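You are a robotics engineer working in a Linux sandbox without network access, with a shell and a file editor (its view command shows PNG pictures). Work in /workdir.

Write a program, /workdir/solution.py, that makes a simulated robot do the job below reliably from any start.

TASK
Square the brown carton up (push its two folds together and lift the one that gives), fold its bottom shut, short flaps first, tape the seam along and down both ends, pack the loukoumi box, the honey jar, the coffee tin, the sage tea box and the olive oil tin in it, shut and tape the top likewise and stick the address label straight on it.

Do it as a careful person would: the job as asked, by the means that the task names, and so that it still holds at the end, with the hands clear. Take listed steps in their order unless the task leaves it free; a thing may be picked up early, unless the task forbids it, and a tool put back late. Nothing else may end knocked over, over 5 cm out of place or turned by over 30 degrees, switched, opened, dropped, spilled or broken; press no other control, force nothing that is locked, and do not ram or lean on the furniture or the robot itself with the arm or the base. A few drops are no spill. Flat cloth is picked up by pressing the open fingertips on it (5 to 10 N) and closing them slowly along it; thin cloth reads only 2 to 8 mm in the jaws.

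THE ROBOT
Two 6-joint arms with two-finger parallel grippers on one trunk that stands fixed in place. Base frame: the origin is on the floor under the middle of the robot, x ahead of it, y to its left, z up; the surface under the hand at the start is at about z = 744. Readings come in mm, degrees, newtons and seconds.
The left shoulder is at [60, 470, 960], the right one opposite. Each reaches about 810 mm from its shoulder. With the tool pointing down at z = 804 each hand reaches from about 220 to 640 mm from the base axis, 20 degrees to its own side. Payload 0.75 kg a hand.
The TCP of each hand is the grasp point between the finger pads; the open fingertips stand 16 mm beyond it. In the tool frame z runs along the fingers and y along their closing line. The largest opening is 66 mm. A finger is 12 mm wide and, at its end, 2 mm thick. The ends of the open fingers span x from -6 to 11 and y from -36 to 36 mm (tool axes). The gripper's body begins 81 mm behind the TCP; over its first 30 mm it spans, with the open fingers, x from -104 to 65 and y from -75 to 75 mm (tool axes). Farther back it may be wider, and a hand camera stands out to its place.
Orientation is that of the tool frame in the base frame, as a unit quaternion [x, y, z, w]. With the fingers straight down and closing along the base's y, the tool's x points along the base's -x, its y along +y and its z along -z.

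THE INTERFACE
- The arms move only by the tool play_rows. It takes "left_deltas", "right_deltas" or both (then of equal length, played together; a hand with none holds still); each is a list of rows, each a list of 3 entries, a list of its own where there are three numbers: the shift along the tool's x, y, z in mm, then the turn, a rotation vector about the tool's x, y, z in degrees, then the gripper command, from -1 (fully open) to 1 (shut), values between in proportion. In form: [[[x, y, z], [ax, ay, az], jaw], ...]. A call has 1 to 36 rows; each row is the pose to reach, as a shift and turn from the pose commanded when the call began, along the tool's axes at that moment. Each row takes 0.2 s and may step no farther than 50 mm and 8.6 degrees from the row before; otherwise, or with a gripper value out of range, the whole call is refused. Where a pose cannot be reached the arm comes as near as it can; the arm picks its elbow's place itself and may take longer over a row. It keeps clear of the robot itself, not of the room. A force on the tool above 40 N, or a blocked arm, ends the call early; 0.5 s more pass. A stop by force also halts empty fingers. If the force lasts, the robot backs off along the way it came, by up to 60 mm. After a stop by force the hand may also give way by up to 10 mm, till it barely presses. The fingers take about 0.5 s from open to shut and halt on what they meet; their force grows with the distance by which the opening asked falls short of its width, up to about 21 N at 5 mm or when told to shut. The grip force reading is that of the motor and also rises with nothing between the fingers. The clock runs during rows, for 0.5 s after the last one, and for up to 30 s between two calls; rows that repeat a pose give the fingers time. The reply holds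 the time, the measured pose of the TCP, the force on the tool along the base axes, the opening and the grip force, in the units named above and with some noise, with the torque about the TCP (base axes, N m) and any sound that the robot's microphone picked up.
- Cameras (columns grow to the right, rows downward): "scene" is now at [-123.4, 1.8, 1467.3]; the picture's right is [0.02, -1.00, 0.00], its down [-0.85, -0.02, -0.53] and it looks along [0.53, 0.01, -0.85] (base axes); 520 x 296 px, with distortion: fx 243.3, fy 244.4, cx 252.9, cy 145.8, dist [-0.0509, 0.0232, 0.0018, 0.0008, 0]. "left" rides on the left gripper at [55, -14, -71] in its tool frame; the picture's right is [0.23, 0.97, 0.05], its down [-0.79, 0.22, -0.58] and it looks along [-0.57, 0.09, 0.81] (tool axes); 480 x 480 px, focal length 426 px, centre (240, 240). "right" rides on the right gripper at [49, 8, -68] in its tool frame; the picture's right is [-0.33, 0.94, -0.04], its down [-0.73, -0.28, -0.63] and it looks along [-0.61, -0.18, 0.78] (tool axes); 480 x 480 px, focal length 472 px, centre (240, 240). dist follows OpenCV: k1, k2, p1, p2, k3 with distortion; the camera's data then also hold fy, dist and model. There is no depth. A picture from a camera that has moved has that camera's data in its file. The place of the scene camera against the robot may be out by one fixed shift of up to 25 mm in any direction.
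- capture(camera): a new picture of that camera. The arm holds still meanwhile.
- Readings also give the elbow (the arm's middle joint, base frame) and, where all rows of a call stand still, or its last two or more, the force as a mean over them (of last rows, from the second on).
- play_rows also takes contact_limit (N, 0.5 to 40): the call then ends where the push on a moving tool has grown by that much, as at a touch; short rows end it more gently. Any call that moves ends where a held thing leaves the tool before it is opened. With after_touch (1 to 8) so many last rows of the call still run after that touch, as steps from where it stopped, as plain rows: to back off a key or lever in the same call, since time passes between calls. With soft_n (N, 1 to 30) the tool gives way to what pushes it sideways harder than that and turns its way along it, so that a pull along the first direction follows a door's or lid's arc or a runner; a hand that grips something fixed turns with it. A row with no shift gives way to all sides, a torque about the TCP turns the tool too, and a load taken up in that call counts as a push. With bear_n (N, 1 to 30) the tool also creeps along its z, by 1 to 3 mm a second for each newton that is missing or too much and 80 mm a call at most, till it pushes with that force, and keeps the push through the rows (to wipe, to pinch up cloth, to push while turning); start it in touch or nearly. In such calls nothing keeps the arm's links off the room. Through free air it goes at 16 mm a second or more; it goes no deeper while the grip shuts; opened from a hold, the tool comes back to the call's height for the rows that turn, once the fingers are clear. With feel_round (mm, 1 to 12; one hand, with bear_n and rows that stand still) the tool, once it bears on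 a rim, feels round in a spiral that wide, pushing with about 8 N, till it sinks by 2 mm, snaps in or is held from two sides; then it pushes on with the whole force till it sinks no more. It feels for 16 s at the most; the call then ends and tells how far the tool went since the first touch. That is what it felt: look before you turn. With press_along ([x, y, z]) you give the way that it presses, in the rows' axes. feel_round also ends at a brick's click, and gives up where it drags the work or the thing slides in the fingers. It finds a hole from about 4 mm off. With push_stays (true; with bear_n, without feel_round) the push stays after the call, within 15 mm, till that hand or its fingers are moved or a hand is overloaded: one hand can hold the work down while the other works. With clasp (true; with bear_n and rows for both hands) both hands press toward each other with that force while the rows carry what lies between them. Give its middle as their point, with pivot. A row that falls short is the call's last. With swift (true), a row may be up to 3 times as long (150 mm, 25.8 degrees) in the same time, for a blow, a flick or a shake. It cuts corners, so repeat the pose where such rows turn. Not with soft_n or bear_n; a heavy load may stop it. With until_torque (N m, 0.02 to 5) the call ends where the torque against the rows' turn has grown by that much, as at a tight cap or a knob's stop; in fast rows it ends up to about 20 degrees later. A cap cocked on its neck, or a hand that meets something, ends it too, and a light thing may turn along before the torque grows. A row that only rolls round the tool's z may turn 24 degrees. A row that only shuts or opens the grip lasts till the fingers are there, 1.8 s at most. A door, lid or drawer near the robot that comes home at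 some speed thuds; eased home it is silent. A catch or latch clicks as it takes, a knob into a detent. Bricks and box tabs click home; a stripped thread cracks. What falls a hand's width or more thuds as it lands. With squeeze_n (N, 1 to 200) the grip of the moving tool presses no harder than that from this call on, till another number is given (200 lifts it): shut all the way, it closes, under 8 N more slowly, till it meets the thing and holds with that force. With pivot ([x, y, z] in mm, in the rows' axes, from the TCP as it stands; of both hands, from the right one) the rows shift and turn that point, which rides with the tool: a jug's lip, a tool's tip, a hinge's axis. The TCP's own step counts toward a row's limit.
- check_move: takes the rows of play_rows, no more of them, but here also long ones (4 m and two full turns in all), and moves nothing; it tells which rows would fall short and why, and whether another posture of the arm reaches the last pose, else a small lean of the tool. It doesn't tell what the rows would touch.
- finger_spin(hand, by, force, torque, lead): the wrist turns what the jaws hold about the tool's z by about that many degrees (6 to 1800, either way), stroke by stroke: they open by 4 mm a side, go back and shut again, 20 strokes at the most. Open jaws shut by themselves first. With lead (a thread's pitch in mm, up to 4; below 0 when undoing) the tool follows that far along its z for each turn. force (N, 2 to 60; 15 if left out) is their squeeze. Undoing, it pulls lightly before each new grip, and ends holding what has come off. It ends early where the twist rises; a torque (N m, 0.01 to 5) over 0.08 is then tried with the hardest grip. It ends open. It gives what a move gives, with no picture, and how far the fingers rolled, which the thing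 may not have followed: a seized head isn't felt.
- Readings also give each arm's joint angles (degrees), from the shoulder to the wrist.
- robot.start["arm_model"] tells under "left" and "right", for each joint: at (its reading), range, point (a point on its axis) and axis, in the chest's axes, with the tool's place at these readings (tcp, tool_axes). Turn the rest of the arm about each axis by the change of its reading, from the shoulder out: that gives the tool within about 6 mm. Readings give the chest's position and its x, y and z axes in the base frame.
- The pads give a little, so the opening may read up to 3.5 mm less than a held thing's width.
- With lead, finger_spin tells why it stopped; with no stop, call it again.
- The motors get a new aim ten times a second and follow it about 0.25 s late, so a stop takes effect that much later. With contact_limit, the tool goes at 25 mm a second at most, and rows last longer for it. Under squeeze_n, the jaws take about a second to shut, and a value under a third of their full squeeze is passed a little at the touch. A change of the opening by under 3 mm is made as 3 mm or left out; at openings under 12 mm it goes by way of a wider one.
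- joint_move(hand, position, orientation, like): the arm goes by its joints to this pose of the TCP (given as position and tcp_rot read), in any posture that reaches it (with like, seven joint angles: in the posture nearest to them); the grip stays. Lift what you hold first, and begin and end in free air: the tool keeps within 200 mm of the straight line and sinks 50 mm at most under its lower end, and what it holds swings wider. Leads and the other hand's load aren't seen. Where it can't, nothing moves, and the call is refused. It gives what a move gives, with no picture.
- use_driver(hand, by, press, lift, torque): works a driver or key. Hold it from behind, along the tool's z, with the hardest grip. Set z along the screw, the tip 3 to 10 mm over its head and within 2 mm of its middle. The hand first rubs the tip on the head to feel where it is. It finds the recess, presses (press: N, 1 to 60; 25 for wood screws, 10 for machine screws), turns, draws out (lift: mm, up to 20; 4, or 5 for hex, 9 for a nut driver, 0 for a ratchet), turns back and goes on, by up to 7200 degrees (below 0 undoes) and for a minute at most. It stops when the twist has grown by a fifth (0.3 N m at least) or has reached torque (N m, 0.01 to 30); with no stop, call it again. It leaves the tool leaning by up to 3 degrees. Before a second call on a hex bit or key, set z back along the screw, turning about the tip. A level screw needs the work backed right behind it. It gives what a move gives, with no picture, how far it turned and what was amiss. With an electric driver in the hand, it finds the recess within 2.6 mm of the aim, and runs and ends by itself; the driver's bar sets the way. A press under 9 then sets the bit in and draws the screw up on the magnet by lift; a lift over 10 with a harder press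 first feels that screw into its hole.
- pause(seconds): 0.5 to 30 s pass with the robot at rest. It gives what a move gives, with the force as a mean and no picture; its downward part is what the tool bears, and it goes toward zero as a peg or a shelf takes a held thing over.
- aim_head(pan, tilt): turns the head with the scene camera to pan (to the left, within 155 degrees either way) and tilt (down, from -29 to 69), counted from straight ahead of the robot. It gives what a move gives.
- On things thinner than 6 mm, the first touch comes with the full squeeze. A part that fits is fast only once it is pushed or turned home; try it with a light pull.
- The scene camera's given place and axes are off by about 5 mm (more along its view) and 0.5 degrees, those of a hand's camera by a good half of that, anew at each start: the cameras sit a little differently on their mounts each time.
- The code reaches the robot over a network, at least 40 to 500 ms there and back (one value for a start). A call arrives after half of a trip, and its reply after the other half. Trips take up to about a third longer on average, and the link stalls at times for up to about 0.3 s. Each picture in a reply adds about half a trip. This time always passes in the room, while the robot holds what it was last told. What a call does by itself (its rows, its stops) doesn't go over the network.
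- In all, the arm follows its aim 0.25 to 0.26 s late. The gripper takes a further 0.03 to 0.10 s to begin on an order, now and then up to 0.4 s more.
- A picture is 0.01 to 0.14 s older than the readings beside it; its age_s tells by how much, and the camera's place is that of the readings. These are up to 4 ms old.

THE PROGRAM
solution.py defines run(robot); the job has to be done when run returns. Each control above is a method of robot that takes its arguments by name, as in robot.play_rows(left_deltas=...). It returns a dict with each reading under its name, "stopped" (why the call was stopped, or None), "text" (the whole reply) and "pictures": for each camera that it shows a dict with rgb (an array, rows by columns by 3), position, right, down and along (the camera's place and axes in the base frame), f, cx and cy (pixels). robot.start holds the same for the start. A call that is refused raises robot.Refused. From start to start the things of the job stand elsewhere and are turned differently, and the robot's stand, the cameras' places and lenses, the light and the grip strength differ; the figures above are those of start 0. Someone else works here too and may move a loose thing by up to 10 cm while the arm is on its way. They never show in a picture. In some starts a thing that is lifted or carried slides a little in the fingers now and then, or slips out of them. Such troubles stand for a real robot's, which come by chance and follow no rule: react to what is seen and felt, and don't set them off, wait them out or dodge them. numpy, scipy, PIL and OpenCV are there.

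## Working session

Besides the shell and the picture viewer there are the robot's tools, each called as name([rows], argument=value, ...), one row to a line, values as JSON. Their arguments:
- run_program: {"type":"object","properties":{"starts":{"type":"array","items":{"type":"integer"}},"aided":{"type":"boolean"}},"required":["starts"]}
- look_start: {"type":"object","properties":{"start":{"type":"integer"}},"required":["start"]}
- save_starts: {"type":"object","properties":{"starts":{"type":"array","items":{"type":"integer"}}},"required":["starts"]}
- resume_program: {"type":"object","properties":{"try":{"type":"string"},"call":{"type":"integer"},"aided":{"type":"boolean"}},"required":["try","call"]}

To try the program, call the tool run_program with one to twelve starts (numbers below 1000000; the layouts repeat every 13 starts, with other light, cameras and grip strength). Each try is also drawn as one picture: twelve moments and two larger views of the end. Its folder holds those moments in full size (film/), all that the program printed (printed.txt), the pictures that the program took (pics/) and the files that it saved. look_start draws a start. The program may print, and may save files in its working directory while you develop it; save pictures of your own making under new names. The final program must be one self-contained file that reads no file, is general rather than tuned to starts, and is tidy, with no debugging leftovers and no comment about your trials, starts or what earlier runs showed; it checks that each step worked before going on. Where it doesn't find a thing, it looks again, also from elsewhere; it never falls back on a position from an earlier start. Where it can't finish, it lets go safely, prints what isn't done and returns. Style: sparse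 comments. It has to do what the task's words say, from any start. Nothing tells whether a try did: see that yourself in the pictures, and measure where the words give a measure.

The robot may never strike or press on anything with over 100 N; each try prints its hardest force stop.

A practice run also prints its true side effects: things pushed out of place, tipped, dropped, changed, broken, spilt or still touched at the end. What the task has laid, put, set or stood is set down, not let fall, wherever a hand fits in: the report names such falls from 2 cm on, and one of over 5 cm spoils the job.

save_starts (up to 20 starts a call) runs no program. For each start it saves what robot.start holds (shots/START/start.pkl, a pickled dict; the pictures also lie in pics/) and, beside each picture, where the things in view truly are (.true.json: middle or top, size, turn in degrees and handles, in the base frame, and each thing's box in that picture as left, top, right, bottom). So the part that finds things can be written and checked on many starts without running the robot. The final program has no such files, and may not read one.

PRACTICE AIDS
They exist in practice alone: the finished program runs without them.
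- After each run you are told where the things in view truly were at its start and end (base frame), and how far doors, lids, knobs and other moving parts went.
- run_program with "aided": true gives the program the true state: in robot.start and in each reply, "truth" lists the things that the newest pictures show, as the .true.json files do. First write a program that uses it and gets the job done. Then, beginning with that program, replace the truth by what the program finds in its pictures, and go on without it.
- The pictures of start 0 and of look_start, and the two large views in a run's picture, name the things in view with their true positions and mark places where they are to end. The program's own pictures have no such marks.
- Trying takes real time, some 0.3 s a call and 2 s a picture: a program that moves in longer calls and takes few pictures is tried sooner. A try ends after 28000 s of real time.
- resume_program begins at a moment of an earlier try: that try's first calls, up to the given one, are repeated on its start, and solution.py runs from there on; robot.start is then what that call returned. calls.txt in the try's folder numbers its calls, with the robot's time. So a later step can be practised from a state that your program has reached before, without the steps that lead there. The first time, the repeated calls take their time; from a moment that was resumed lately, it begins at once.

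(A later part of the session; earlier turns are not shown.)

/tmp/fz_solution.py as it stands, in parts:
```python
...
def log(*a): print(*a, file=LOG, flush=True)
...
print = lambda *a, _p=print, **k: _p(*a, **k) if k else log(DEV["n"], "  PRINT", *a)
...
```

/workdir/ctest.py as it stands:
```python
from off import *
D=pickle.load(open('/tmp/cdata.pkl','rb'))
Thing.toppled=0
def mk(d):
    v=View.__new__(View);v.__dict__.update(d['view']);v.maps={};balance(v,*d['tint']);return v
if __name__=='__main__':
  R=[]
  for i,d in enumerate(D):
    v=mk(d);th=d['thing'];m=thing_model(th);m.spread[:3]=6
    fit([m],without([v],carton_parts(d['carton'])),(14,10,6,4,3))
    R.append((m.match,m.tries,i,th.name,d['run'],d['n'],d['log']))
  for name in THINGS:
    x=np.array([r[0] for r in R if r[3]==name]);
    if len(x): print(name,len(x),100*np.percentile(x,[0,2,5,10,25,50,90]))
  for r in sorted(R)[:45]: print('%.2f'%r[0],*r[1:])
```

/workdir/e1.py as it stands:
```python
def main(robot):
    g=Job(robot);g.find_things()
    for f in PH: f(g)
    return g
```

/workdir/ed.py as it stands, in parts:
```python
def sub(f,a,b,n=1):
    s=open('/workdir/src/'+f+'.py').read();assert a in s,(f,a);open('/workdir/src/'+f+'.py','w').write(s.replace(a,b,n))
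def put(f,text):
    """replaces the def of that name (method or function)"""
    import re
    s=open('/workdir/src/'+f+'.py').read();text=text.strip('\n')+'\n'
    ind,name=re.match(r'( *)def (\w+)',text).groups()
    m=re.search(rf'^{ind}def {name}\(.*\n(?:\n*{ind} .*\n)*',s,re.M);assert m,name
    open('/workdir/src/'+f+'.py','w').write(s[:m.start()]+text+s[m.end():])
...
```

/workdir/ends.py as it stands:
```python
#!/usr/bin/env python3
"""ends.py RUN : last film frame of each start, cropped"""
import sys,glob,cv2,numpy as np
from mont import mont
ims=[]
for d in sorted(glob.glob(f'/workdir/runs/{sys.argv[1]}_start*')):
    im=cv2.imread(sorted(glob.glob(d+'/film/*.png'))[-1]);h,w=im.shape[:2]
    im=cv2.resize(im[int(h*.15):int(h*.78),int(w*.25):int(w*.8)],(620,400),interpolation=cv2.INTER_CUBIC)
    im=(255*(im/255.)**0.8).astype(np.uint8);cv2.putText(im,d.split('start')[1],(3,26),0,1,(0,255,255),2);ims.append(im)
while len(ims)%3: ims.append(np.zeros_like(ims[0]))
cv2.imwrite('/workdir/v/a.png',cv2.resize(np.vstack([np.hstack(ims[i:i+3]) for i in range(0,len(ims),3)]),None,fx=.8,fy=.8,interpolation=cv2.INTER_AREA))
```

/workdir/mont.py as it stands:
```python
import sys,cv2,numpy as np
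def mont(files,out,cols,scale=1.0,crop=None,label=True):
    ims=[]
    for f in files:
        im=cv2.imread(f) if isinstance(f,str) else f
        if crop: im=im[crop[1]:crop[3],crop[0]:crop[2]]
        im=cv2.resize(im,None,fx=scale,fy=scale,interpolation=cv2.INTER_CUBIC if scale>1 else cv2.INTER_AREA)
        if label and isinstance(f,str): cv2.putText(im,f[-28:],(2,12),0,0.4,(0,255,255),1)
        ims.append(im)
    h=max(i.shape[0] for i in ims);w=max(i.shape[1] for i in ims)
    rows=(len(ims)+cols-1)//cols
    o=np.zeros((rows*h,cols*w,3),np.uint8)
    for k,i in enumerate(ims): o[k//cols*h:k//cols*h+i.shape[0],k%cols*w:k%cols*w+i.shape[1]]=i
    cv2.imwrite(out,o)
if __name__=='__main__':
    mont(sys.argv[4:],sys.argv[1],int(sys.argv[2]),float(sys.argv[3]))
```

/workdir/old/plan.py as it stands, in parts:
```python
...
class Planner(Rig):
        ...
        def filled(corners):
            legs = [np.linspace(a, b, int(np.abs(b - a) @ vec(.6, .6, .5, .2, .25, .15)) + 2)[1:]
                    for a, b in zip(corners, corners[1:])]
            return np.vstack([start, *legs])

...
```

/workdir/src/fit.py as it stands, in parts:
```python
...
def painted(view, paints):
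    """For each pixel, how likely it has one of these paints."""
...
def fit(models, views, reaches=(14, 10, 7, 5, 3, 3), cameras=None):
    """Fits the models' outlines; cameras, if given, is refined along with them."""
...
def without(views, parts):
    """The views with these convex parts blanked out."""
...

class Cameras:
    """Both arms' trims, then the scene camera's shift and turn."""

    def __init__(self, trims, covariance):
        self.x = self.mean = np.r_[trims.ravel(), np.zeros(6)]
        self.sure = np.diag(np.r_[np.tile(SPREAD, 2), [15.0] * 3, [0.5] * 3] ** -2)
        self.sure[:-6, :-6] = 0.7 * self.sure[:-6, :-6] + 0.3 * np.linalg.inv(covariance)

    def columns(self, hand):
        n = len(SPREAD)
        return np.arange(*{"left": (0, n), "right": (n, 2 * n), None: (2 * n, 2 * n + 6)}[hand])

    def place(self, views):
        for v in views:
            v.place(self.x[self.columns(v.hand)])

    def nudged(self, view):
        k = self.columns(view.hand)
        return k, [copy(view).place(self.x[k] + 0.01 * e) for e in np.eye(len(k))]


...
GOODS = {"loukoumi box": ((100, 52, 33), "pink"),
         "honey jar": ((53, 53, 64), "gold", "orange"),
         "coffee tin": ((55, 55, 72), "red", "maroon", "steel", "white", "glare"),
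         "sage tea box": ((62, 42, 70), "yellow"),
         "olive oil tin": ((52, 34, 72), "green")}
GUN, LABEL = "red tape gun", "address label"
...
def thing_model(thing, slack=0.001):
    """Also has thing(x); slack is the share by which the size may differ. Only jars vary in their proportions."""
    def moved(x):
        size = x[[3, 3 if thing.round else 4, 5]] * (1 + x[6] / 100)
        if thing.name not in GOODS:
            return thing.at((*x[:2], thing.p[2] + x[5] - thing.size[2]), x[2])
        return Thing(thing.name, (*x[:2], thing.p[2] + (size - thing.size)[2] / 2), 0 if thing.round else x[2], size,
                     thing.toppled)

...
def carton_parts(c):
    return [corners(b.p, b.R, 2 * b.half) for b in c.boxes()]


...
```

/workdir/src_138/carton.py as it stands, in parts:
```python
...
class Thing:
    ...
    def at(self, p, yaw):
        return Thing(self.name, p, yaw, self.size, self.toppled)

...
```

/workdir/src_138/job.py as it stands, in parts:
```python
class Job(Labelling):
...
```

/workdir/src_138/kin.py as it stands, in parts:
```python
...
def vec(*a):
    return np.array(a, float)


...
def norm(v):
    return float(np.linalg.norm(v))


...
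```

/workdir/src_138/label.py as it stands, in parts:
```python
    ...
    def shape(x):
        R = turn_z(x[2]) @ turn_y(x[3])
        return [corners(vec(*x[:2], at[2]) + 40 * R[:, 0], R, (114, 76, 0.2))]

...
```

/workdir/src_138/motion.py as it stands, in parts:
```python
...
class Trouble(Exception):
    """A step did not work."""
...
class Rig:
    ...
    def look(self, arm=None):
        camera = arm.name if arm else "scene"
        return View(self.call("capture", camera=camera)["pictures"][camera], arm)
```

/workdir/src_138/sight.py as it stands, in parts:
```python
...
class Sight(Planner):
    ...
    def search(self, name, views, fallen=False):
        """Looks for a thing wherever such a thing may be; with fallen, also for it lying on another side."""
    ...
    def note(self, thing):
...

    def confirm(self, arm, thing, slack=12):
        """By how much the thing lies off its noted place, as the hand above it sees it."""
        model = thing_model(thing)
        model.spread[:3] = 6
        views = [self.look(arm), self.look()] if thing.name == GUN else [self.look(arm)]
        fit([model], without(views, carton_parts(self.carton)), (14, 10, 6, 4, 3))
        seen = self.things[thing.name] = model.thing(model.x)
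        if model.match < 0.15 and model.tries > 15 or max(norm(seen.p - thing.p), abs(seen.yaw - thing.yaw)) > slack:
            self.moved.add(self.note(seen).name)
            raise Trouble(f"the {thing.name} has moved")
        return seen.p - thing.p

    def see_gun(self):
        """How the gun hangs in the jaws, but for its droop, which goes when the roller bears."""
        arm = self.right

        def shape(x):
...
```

```bash
cd /workdir && python3 - <<'E'
from ed import *
put('sight','''
    def confirm(self, arm, thing, slack=12):
        """By how much the thing lies off its noted place, as the hand above it sees it."""
        model = thing_model(thing)
        model.spread[:3] = 6
        model.spread[5] += 1.7 * (thing.name in GOODS)
        views = [self.look(arm), self.look()] if thing.name == GUN else [self.look(arm)]
        views = without(views, carton_parts(self.carton))
        fit([model], views, (14, 10, 6, 4, 3))
        seen = self.things[thing.name] = thing.at((*model.x[:2], thing.p[2]), model.thing(model.x).yaw)
        gone = model.match < 0.15 and model.tries > 15 and filled(views[0], model) < 0.6 / (1 + self.whim)
        if gone or max(norm(seen.p - thing.p), abs(seen.yaw - thing.yaw)) > slack:
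            self.moved.add(self.note(seen).name)
            raise Trouble(f"the {thing.name} has moved")
        return seen.p - thing.p
''')
sub('fit','''class Cameras:
''','''def filled(view, model):
    """The share of the model's shape that has its paint."""
    inside = view.free & ~without([view], model.shape(model.x))[0].free
    return painted(view, model.paints)[inside].sum() / (inside.sum() + 1)


class Cameras:
''')
E
cat > ctest4.py <<'E'
from ctest import *
import re
g=Job.__new__(Job);bad=0
for i,d in enumerate(D):
    t=re.search(r'true (\S+) (\S+)',d['log'] or '')
    if not t: continue
    t=vec(float(t[1]),float(t[2]));g.things={};g.room={};g.moved=set();g.carton=d['carton'];g.look=lambda a=None:mk(d)
    try: r=g.confirm(None,d['thing'],*d['slack']);ok=norm(r[:2]-t)<6
    except Trouble: r=None;ok=norm(t)>12
    if not ok: print(i,d['run'],d['thing'].name,r,t)
print(len(D))
E
python3 ctest4.py; cat src/label.py
```

```text
10 089_start2 loukoumi box [ 0.6 -0.2  0. ] [4. 8.]
11 089_start2 loukoumi box [1.4 1.2 0. ] [7. 5.]
101 099_start29 coffee tin [-0.1 11.1  0. ] [-1. -1.]
161 101_start48 olive oil tin [-4.8 -4.1  0. ] [9. 5.]
706


# ---------------------------------------------------------------- the label

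def pinch(at, along, dip, skew, flip):
    """The fingertips at this place on a label that runs on along a level direction, sloping down by dip."""
    return tip_at(at, rot(np.cross(Z, along), dip) @ turn_z(skew) @ frame(along, y=flip * Z))


def label_model(at, yaw, slope, loose):
    """at is the place at which the fingertips hold it."""
    def shape(x):
        R = turn_z(x[2]) @ turn_y(x[3])
        return [corners(vec(*x[:2], at[2]) + 40 * R[:, 0], R, (114, 76, 0.2))]

    return Model(shape, [*at[:2], yaw, slope], [8, 8, 10, loose], "white", "glare")


def label_balls(hold):
    if not hold:
        return []
    axes = pinch(np.zeros(3), X, 0, *hold).R.T
    return [(*(TIP * Z + axes @ vec(s, n, -s / 4)), 18) for s, n in product((20, 50, 80), (-22, 22))]


class Labelling(Taping):
    def label_place(self, side):
        return self.carton.middle + 36 * side * self.carton.R[:, 2] + 52.5 * Z

    def plan_laying(self, hold, mate=None):
        """The label's far end comes down first; also gives the side of the seam."""
        a, kinds = self.carton.R[:, 0], list(product((1, -1), (16, 22, 30)))
        options = [[pinch(self.label_place(side) + (57 - 96 * cosd(slope)) * a + (96 * sind(slope) + up) * Z,
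                          a, dip, *hold)
                    for slope, up in ((dip + 15, 50), (dip + 15, 18), (dip + 15, 0), (22, 0), (13, 0), (6, 0))]
                   for side, dip in kinds]
        ways, q = self.choose(self.left, options, touched(self.carton.boxes(), 30), 0,
                              np.array([0.2 * dip for _, dip in kinds]), mate=mate)
        return ways, q, kinds[options.index(ways)][0]

    def take_label(self):
        arm, c, label = self.left, self.carton, self.see_thing(LABEL)
        u = turn_z(wrap(label.yaw + 90, 180))[:, 0]
        at, kinds, costs = label.p - 40 * u, [], []
        for hold in product(range(-45, 31, 15), (1, -1)):
            with suppress(Trouble):
                self.plan_laying(hold, mate=False)
                kinds += [(dip, *hold) for dip in (12, 22, 32)]
                costs += [0.05 * (dip + abs(hold[0])) - self.rating[0] for dip in (12, 22, 32)]
        peel = (0, 0, 0), (4, 25, 8), (25, 65, 15), (45, 130, 15)
        options = [[pinch(at + s * u + z * Z, u, dip + more, *hold)
                    for s, z, more in ((-50, 50 * sind(dip), 0), (-25, 25 * sind(dip), 0), *peel)]
                   for dip, *hold in kinds]
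        lying = self.room.pop(label.name)
        ways, q = self.choose(arm, options, c.boxes(), 30, np.array(costs), room=8, least=0)
        self.travel(arm, q[0], c.boxes() + lying, jaw_for(30))
        self.check_thing(LABEL)
        self.move(arm, ways[1], step=10, free=True)
        self.move(arm, ways[2], step=8)
        self.jaws(arm, SHUT, 8)
        self.move(arm, *ways[3:], step=5)
        self.label = kinds[options.index(ways)][1:]

    def see_label(self, at, slope, loose):
        """By how much the label lies off this place, and off the carton's length."""
        model = label_model(at, self.carton.yaw, slope, loose)
        fit([model], [self.look(), self.look(self.right)], (24, 18, 12, 8, 5, 4))
        self.debug("label", 100 * model.match, model.tries, model.x - model.mean)  # DEV
        if model.match < 0.12:
            self.label = None
            raise Trouble("the label is not where it should be")
        return vec(*model.x[:2], at[2]) - at, model.x[2] - self.carton.yaw

    def watch_label(self, side):
        at = self.label_place(side)
        self.face(self.right, at + 130 * self.carton.R[:, 0] + 240 * Z, at, self.carton.boxes())

    def bring_label(self):
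        """Holds the label over its place; gives the path that lays it down straight, and the side of the seam."""
        arm, c = self.left, self.see_carton()
        arm.held = []
        ways, q, side = self.plan_laying(self.label)
        arm.held = label_balls(self.label)
        self.travel(arm, q[0], c.boxes(), pace=0.6)
        self.watch_label(side)
        self.check_carton()
        self.move(arm, ways[1], step=8, free=True)
        arm.held = []
        off, askew = self.see_label(arm.tip, 35, 10)
        return [tip_at(w.p + TIP * w.R[:, 2] - off, turn_z(-askew) @ w.R) for w in ways[1:]], side

    def lay_label(self):
        if not self.label:
            self.take_label()
        ways, side = self.bring_label()
        self.move(self.left, *ways, step=4)
        self.label = None
        return side

    def press_label(self, side):
        """The left hand lets go while the right one presses."""
        left, right, c, a = self.left, self.right, self.carton, self.carton.R[:, 0]

        def presses(R, *places):
            return [tip_at(self.label_place(side) + s * a + up * Z, R, push=-push * Z)
                    for s in places for up, push in ((14, 0), (0, 0), (0, 8), (0, 8), (0, 8), (0, 0), (14, 0))]

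        leans = [leaning(tilt, c.yaw + 180, roll) for tilt, roll in product((0, 15, 30), (0, 180))]
        options = [[back(presses(R, 42)[0], 0, 50)] + presses(R, 42, 18) for R in leans]
        ways = self.approach(right, options, touched(c.boxes(), 30), jaw_for(40), room=8)
        self.move(right, *ways[:-2], step=7)
        if left.aim.jaw == SHUT:
            opened = [back(left.aim, 0, 7, jaw_for(16))] * 4
            self.move(left, *opened, back(left.aim, 60, 0), back(left.aim, 90, 70), step=7)
        self.move(right, *ways[-2:], *presses(ways[0].R, -2, -20, -36, -50, 52), step=7)
        self.move(right, back(right.aim, 0, 70))
        self.check_label(side)

    def check_label(self, side):
        self.watch_label(side)
        off, askew = self.see_label(self.label_place(side) - 40 * self.carton.R[:, 0], 0, 0.1)
        expect(norm(off) < 25 and abs(askew) < 8, "the label is not straight")
```

```bash
cd /workdir && python3 ends.py 138
```

```text
(no output)
```

View /workdir/v/a.png

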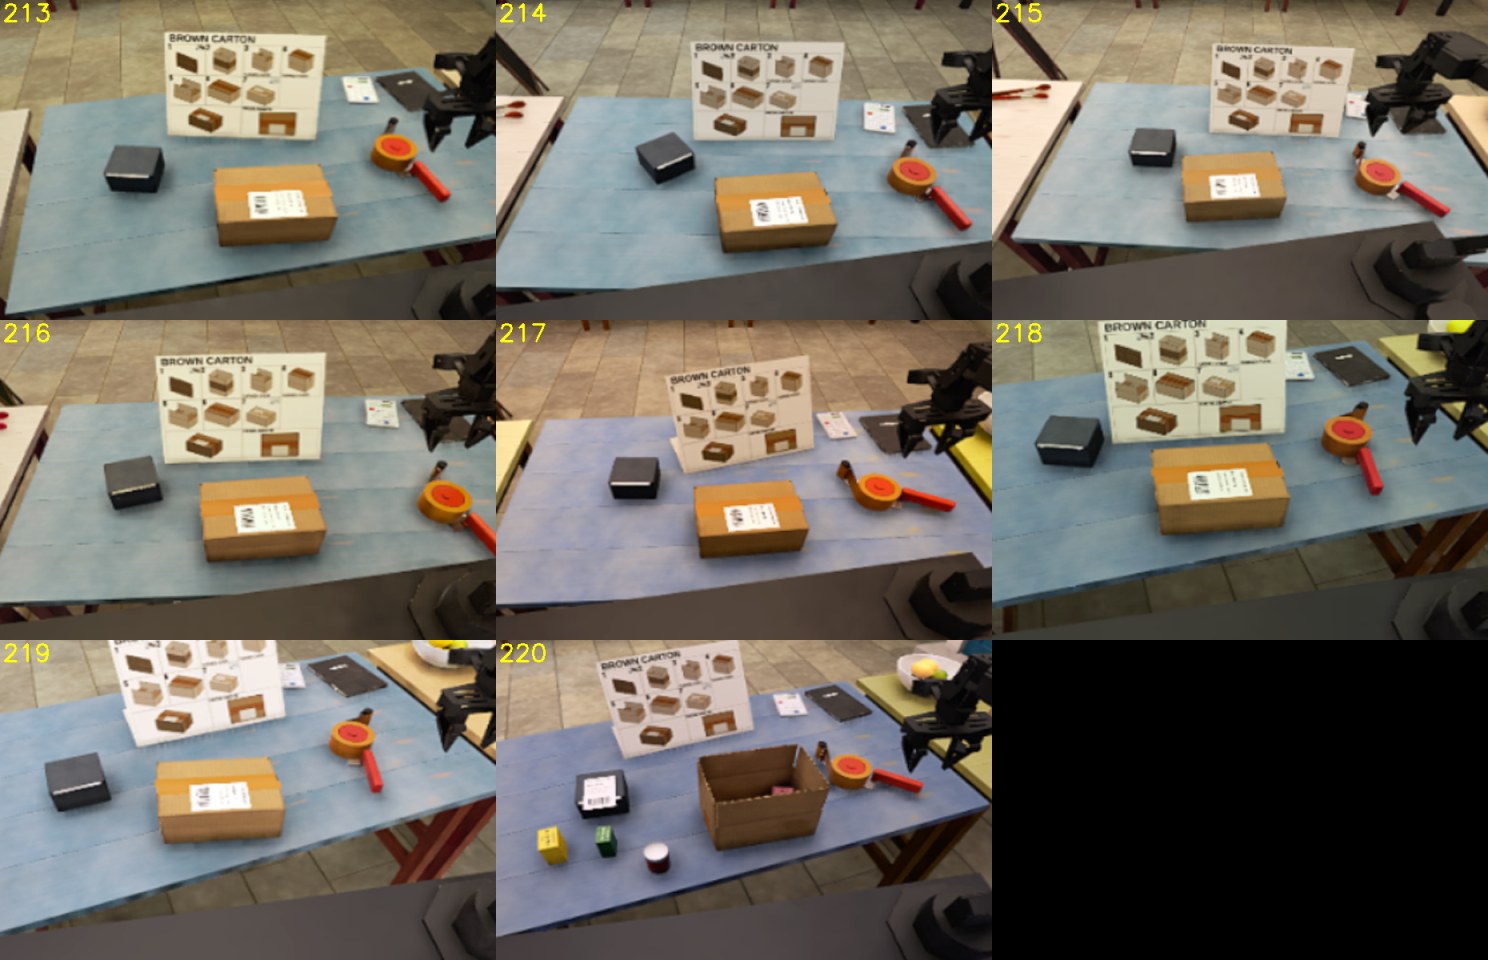

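```bash
cd /workdir && cat > margins.py <<'E'
import glob,re,numpy as np
from collections import defaultdict
R=defaultdict(list)
for f in sorted(glob.glob('runs/*/log.txt')):
    r=f.split('/')[1]
    if not 108<=int(r[:3])<=127: continue
    for l in open(f):
        l=l.strip();M=re.findall(r'(\d\.\d\d)/(\d+)',l);w=l.split()
        if l.startswith('C ') and M: R['carton>0.45'].append((max(float(m[0]) for m in M),r,w[1]))
        elif l.startswith('G ') and M: R['gun>0.15'].append((float(M[-1][0]),r,w[1]))
        elif l.startswith('T ') and len(M)>1: R['seek>0.4'].append((float(M[-1][0]),r,w[2]))
        elif l.startswith('dbg still'):
            x=list(map(float,w[2:]))
            if x[1]>=40: R['still>30'].append((x[0],r));R['still shift<10'].append((-round(np.linalg.norm([x[2],x[3],2*x[4]])),r))
        elif l.startswith('dbg label'): R['label>12'].append((float(w[2]),r))
        elif l.startswith('dbg') and len(w)==6 and w[1].lstrip('-').isdigit(): R['warmth>3.5'].append((min(map(float,w[1:])),r))
        elif 'PRINT' in l: R['print'].append((re.sub(r'\d','',l.split('PRINT')[1]),r))
from collections import Counter
for k,v in R.items():
    if k=='print': [print(n,t) for t,n in Counter(x[0] for x in v).most_common()]
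    else: print(k,len(v),'median',np.median([x[0] for x in v]),*[' '.join(map(str,x)).replace('_start',':')+';' for x in sorted(v)[:9]])
E
python3 margins.py
```

```text
still>30 1880 median 87.0 44.0 115:187; 45.0 109:180; 45.0 116:188; 51.0 124:66; 53.0 109:180; 53.0 121:169; 54.0 124:169; 55.0 112:178; 56.0 127:209;
still shift<10 1880 median -1.0 -10 127:205; -8 108:181; -7 109:180; -7 115:194; -7 119:197; -7 124:197; -7 124:197; -7 127:204; -6 115:187;
carton>0.45 2165 median 0.83 0.39 112:178 90; 0.4 112:178 635; 0.42 112:178 545; 0.42 121:64 78; 0.45 108:170 85; 0.48 116:188 113; 0.52 127:205 304; 0.53 116:188 146; 0.55 109:176 107;
8  Once more, as the red tape gun is not to be seen.
7  Once more, as the sage tea box has moved.
7  Once more, as a move ended early (stopped in row  (left hand): the held thing left the tool).
6  Once more, as the arm was stopped in row  (right hand): the force on the tool passed its limit at  N (the readings are from after the stop).
6  Once more, as a move ended early (stopped in row  (right hand): the held thing left the tool).
5  Once more, as no room for the left hand (-inf mm).
5  Once more, as no room for the left hand ( mm).
4  Once more, as the red tape gun has moved.
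4  Once more, as the address label is not to be seen.
4  Once more, as the carton is not as expected.
4  Once more, as the arm was stopped in row  (left hand): the force on the tool passed its limit at  N (the readings are from after the stop).
4  Once more, as the arm was stopped in row  (right hand): the held thing left the tool.
4  Once more, as the honey jar has moved.
4  Once more, as joint_move was refused: it found no way there; nothing moved.
3  Once more, as the loukoumi box has moved.
3  Once more, as there is no room for the right hand (-inf mm).
3  Once more, as the tape gun is not in the hand as expected.
3  Once more, as a move ended early (stopped in row  (right hand): the force on the tool passed its limit at  N (the readings are from after the stop)).
2  Once more, as the carton's folds do not give.
2  Once more, as missed the sage tea box.
2  Once more, as the coffee tin has moved.
1  Once more, as the arm was stopped in row  (left hand): the held thing left the tool.
1  Once more, as the label is not where it should be.
1  Once more, as a place is out of the right hand's reach.
1  Once more, as the arm was left hand out of reach, approached as far as the arm can.
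1  Once more, as a move ended early (stopped (right hand): the held thing left the tool).
1  Once more, as there is no room for the left hand (-inf mm).
1  Once more, as there is no room for the right hand (- mm).
gun>0.15 450 median 0.67 0.05 119:197 161; 0.11 114:178 591; 0.12 114:178 563; 0.36 115:191 169; 0.4 112:185 511; 0.42 112:185 271; 0.44 119:199 233; 0.45 109:180 162; 0.45 112:185 195;
warmth>3.5 194 median 31.0 15.0 119:160; 17.0 109:174; 17.0 112:176; 17.0 112:176; 18.0 121:165; 18.0 124:165; 19.0 121:166; 19.0 124:166; 19.0 127:204;
seek>0.4 88 median 0.81 0.16 109:180 address; 0.19 109:180 address; 0.19 109:180 address; 0.19 109:180 address; 0.19 109:180 address; 0.4 119:197 red; 0.4 119:197 red; 0.4 119:197 red; 0.41 119:197 red;
label>12 91 median 95.0 20.0 109:180; 66.0 108:181; 83.0 108:170; 86.0 124:71; 86.0 124:72; 87.0 108:170; 87.0 119:195; 87.0 119:198; 87.0 124:169;
```

```bash
cd /workdir && ./mk e1.py && ./fuzz 42 43; ./mkf && awk 'length>120' solution.py; grep -n "DEV\|debug\|spy\|truth\|open(" solution.py; cp solution.py final_139.py; rm -rf src_139; cp -r src src_139; diff final_138.py final_139.py | wc -l
```

```text
2628 solution.py
39
```

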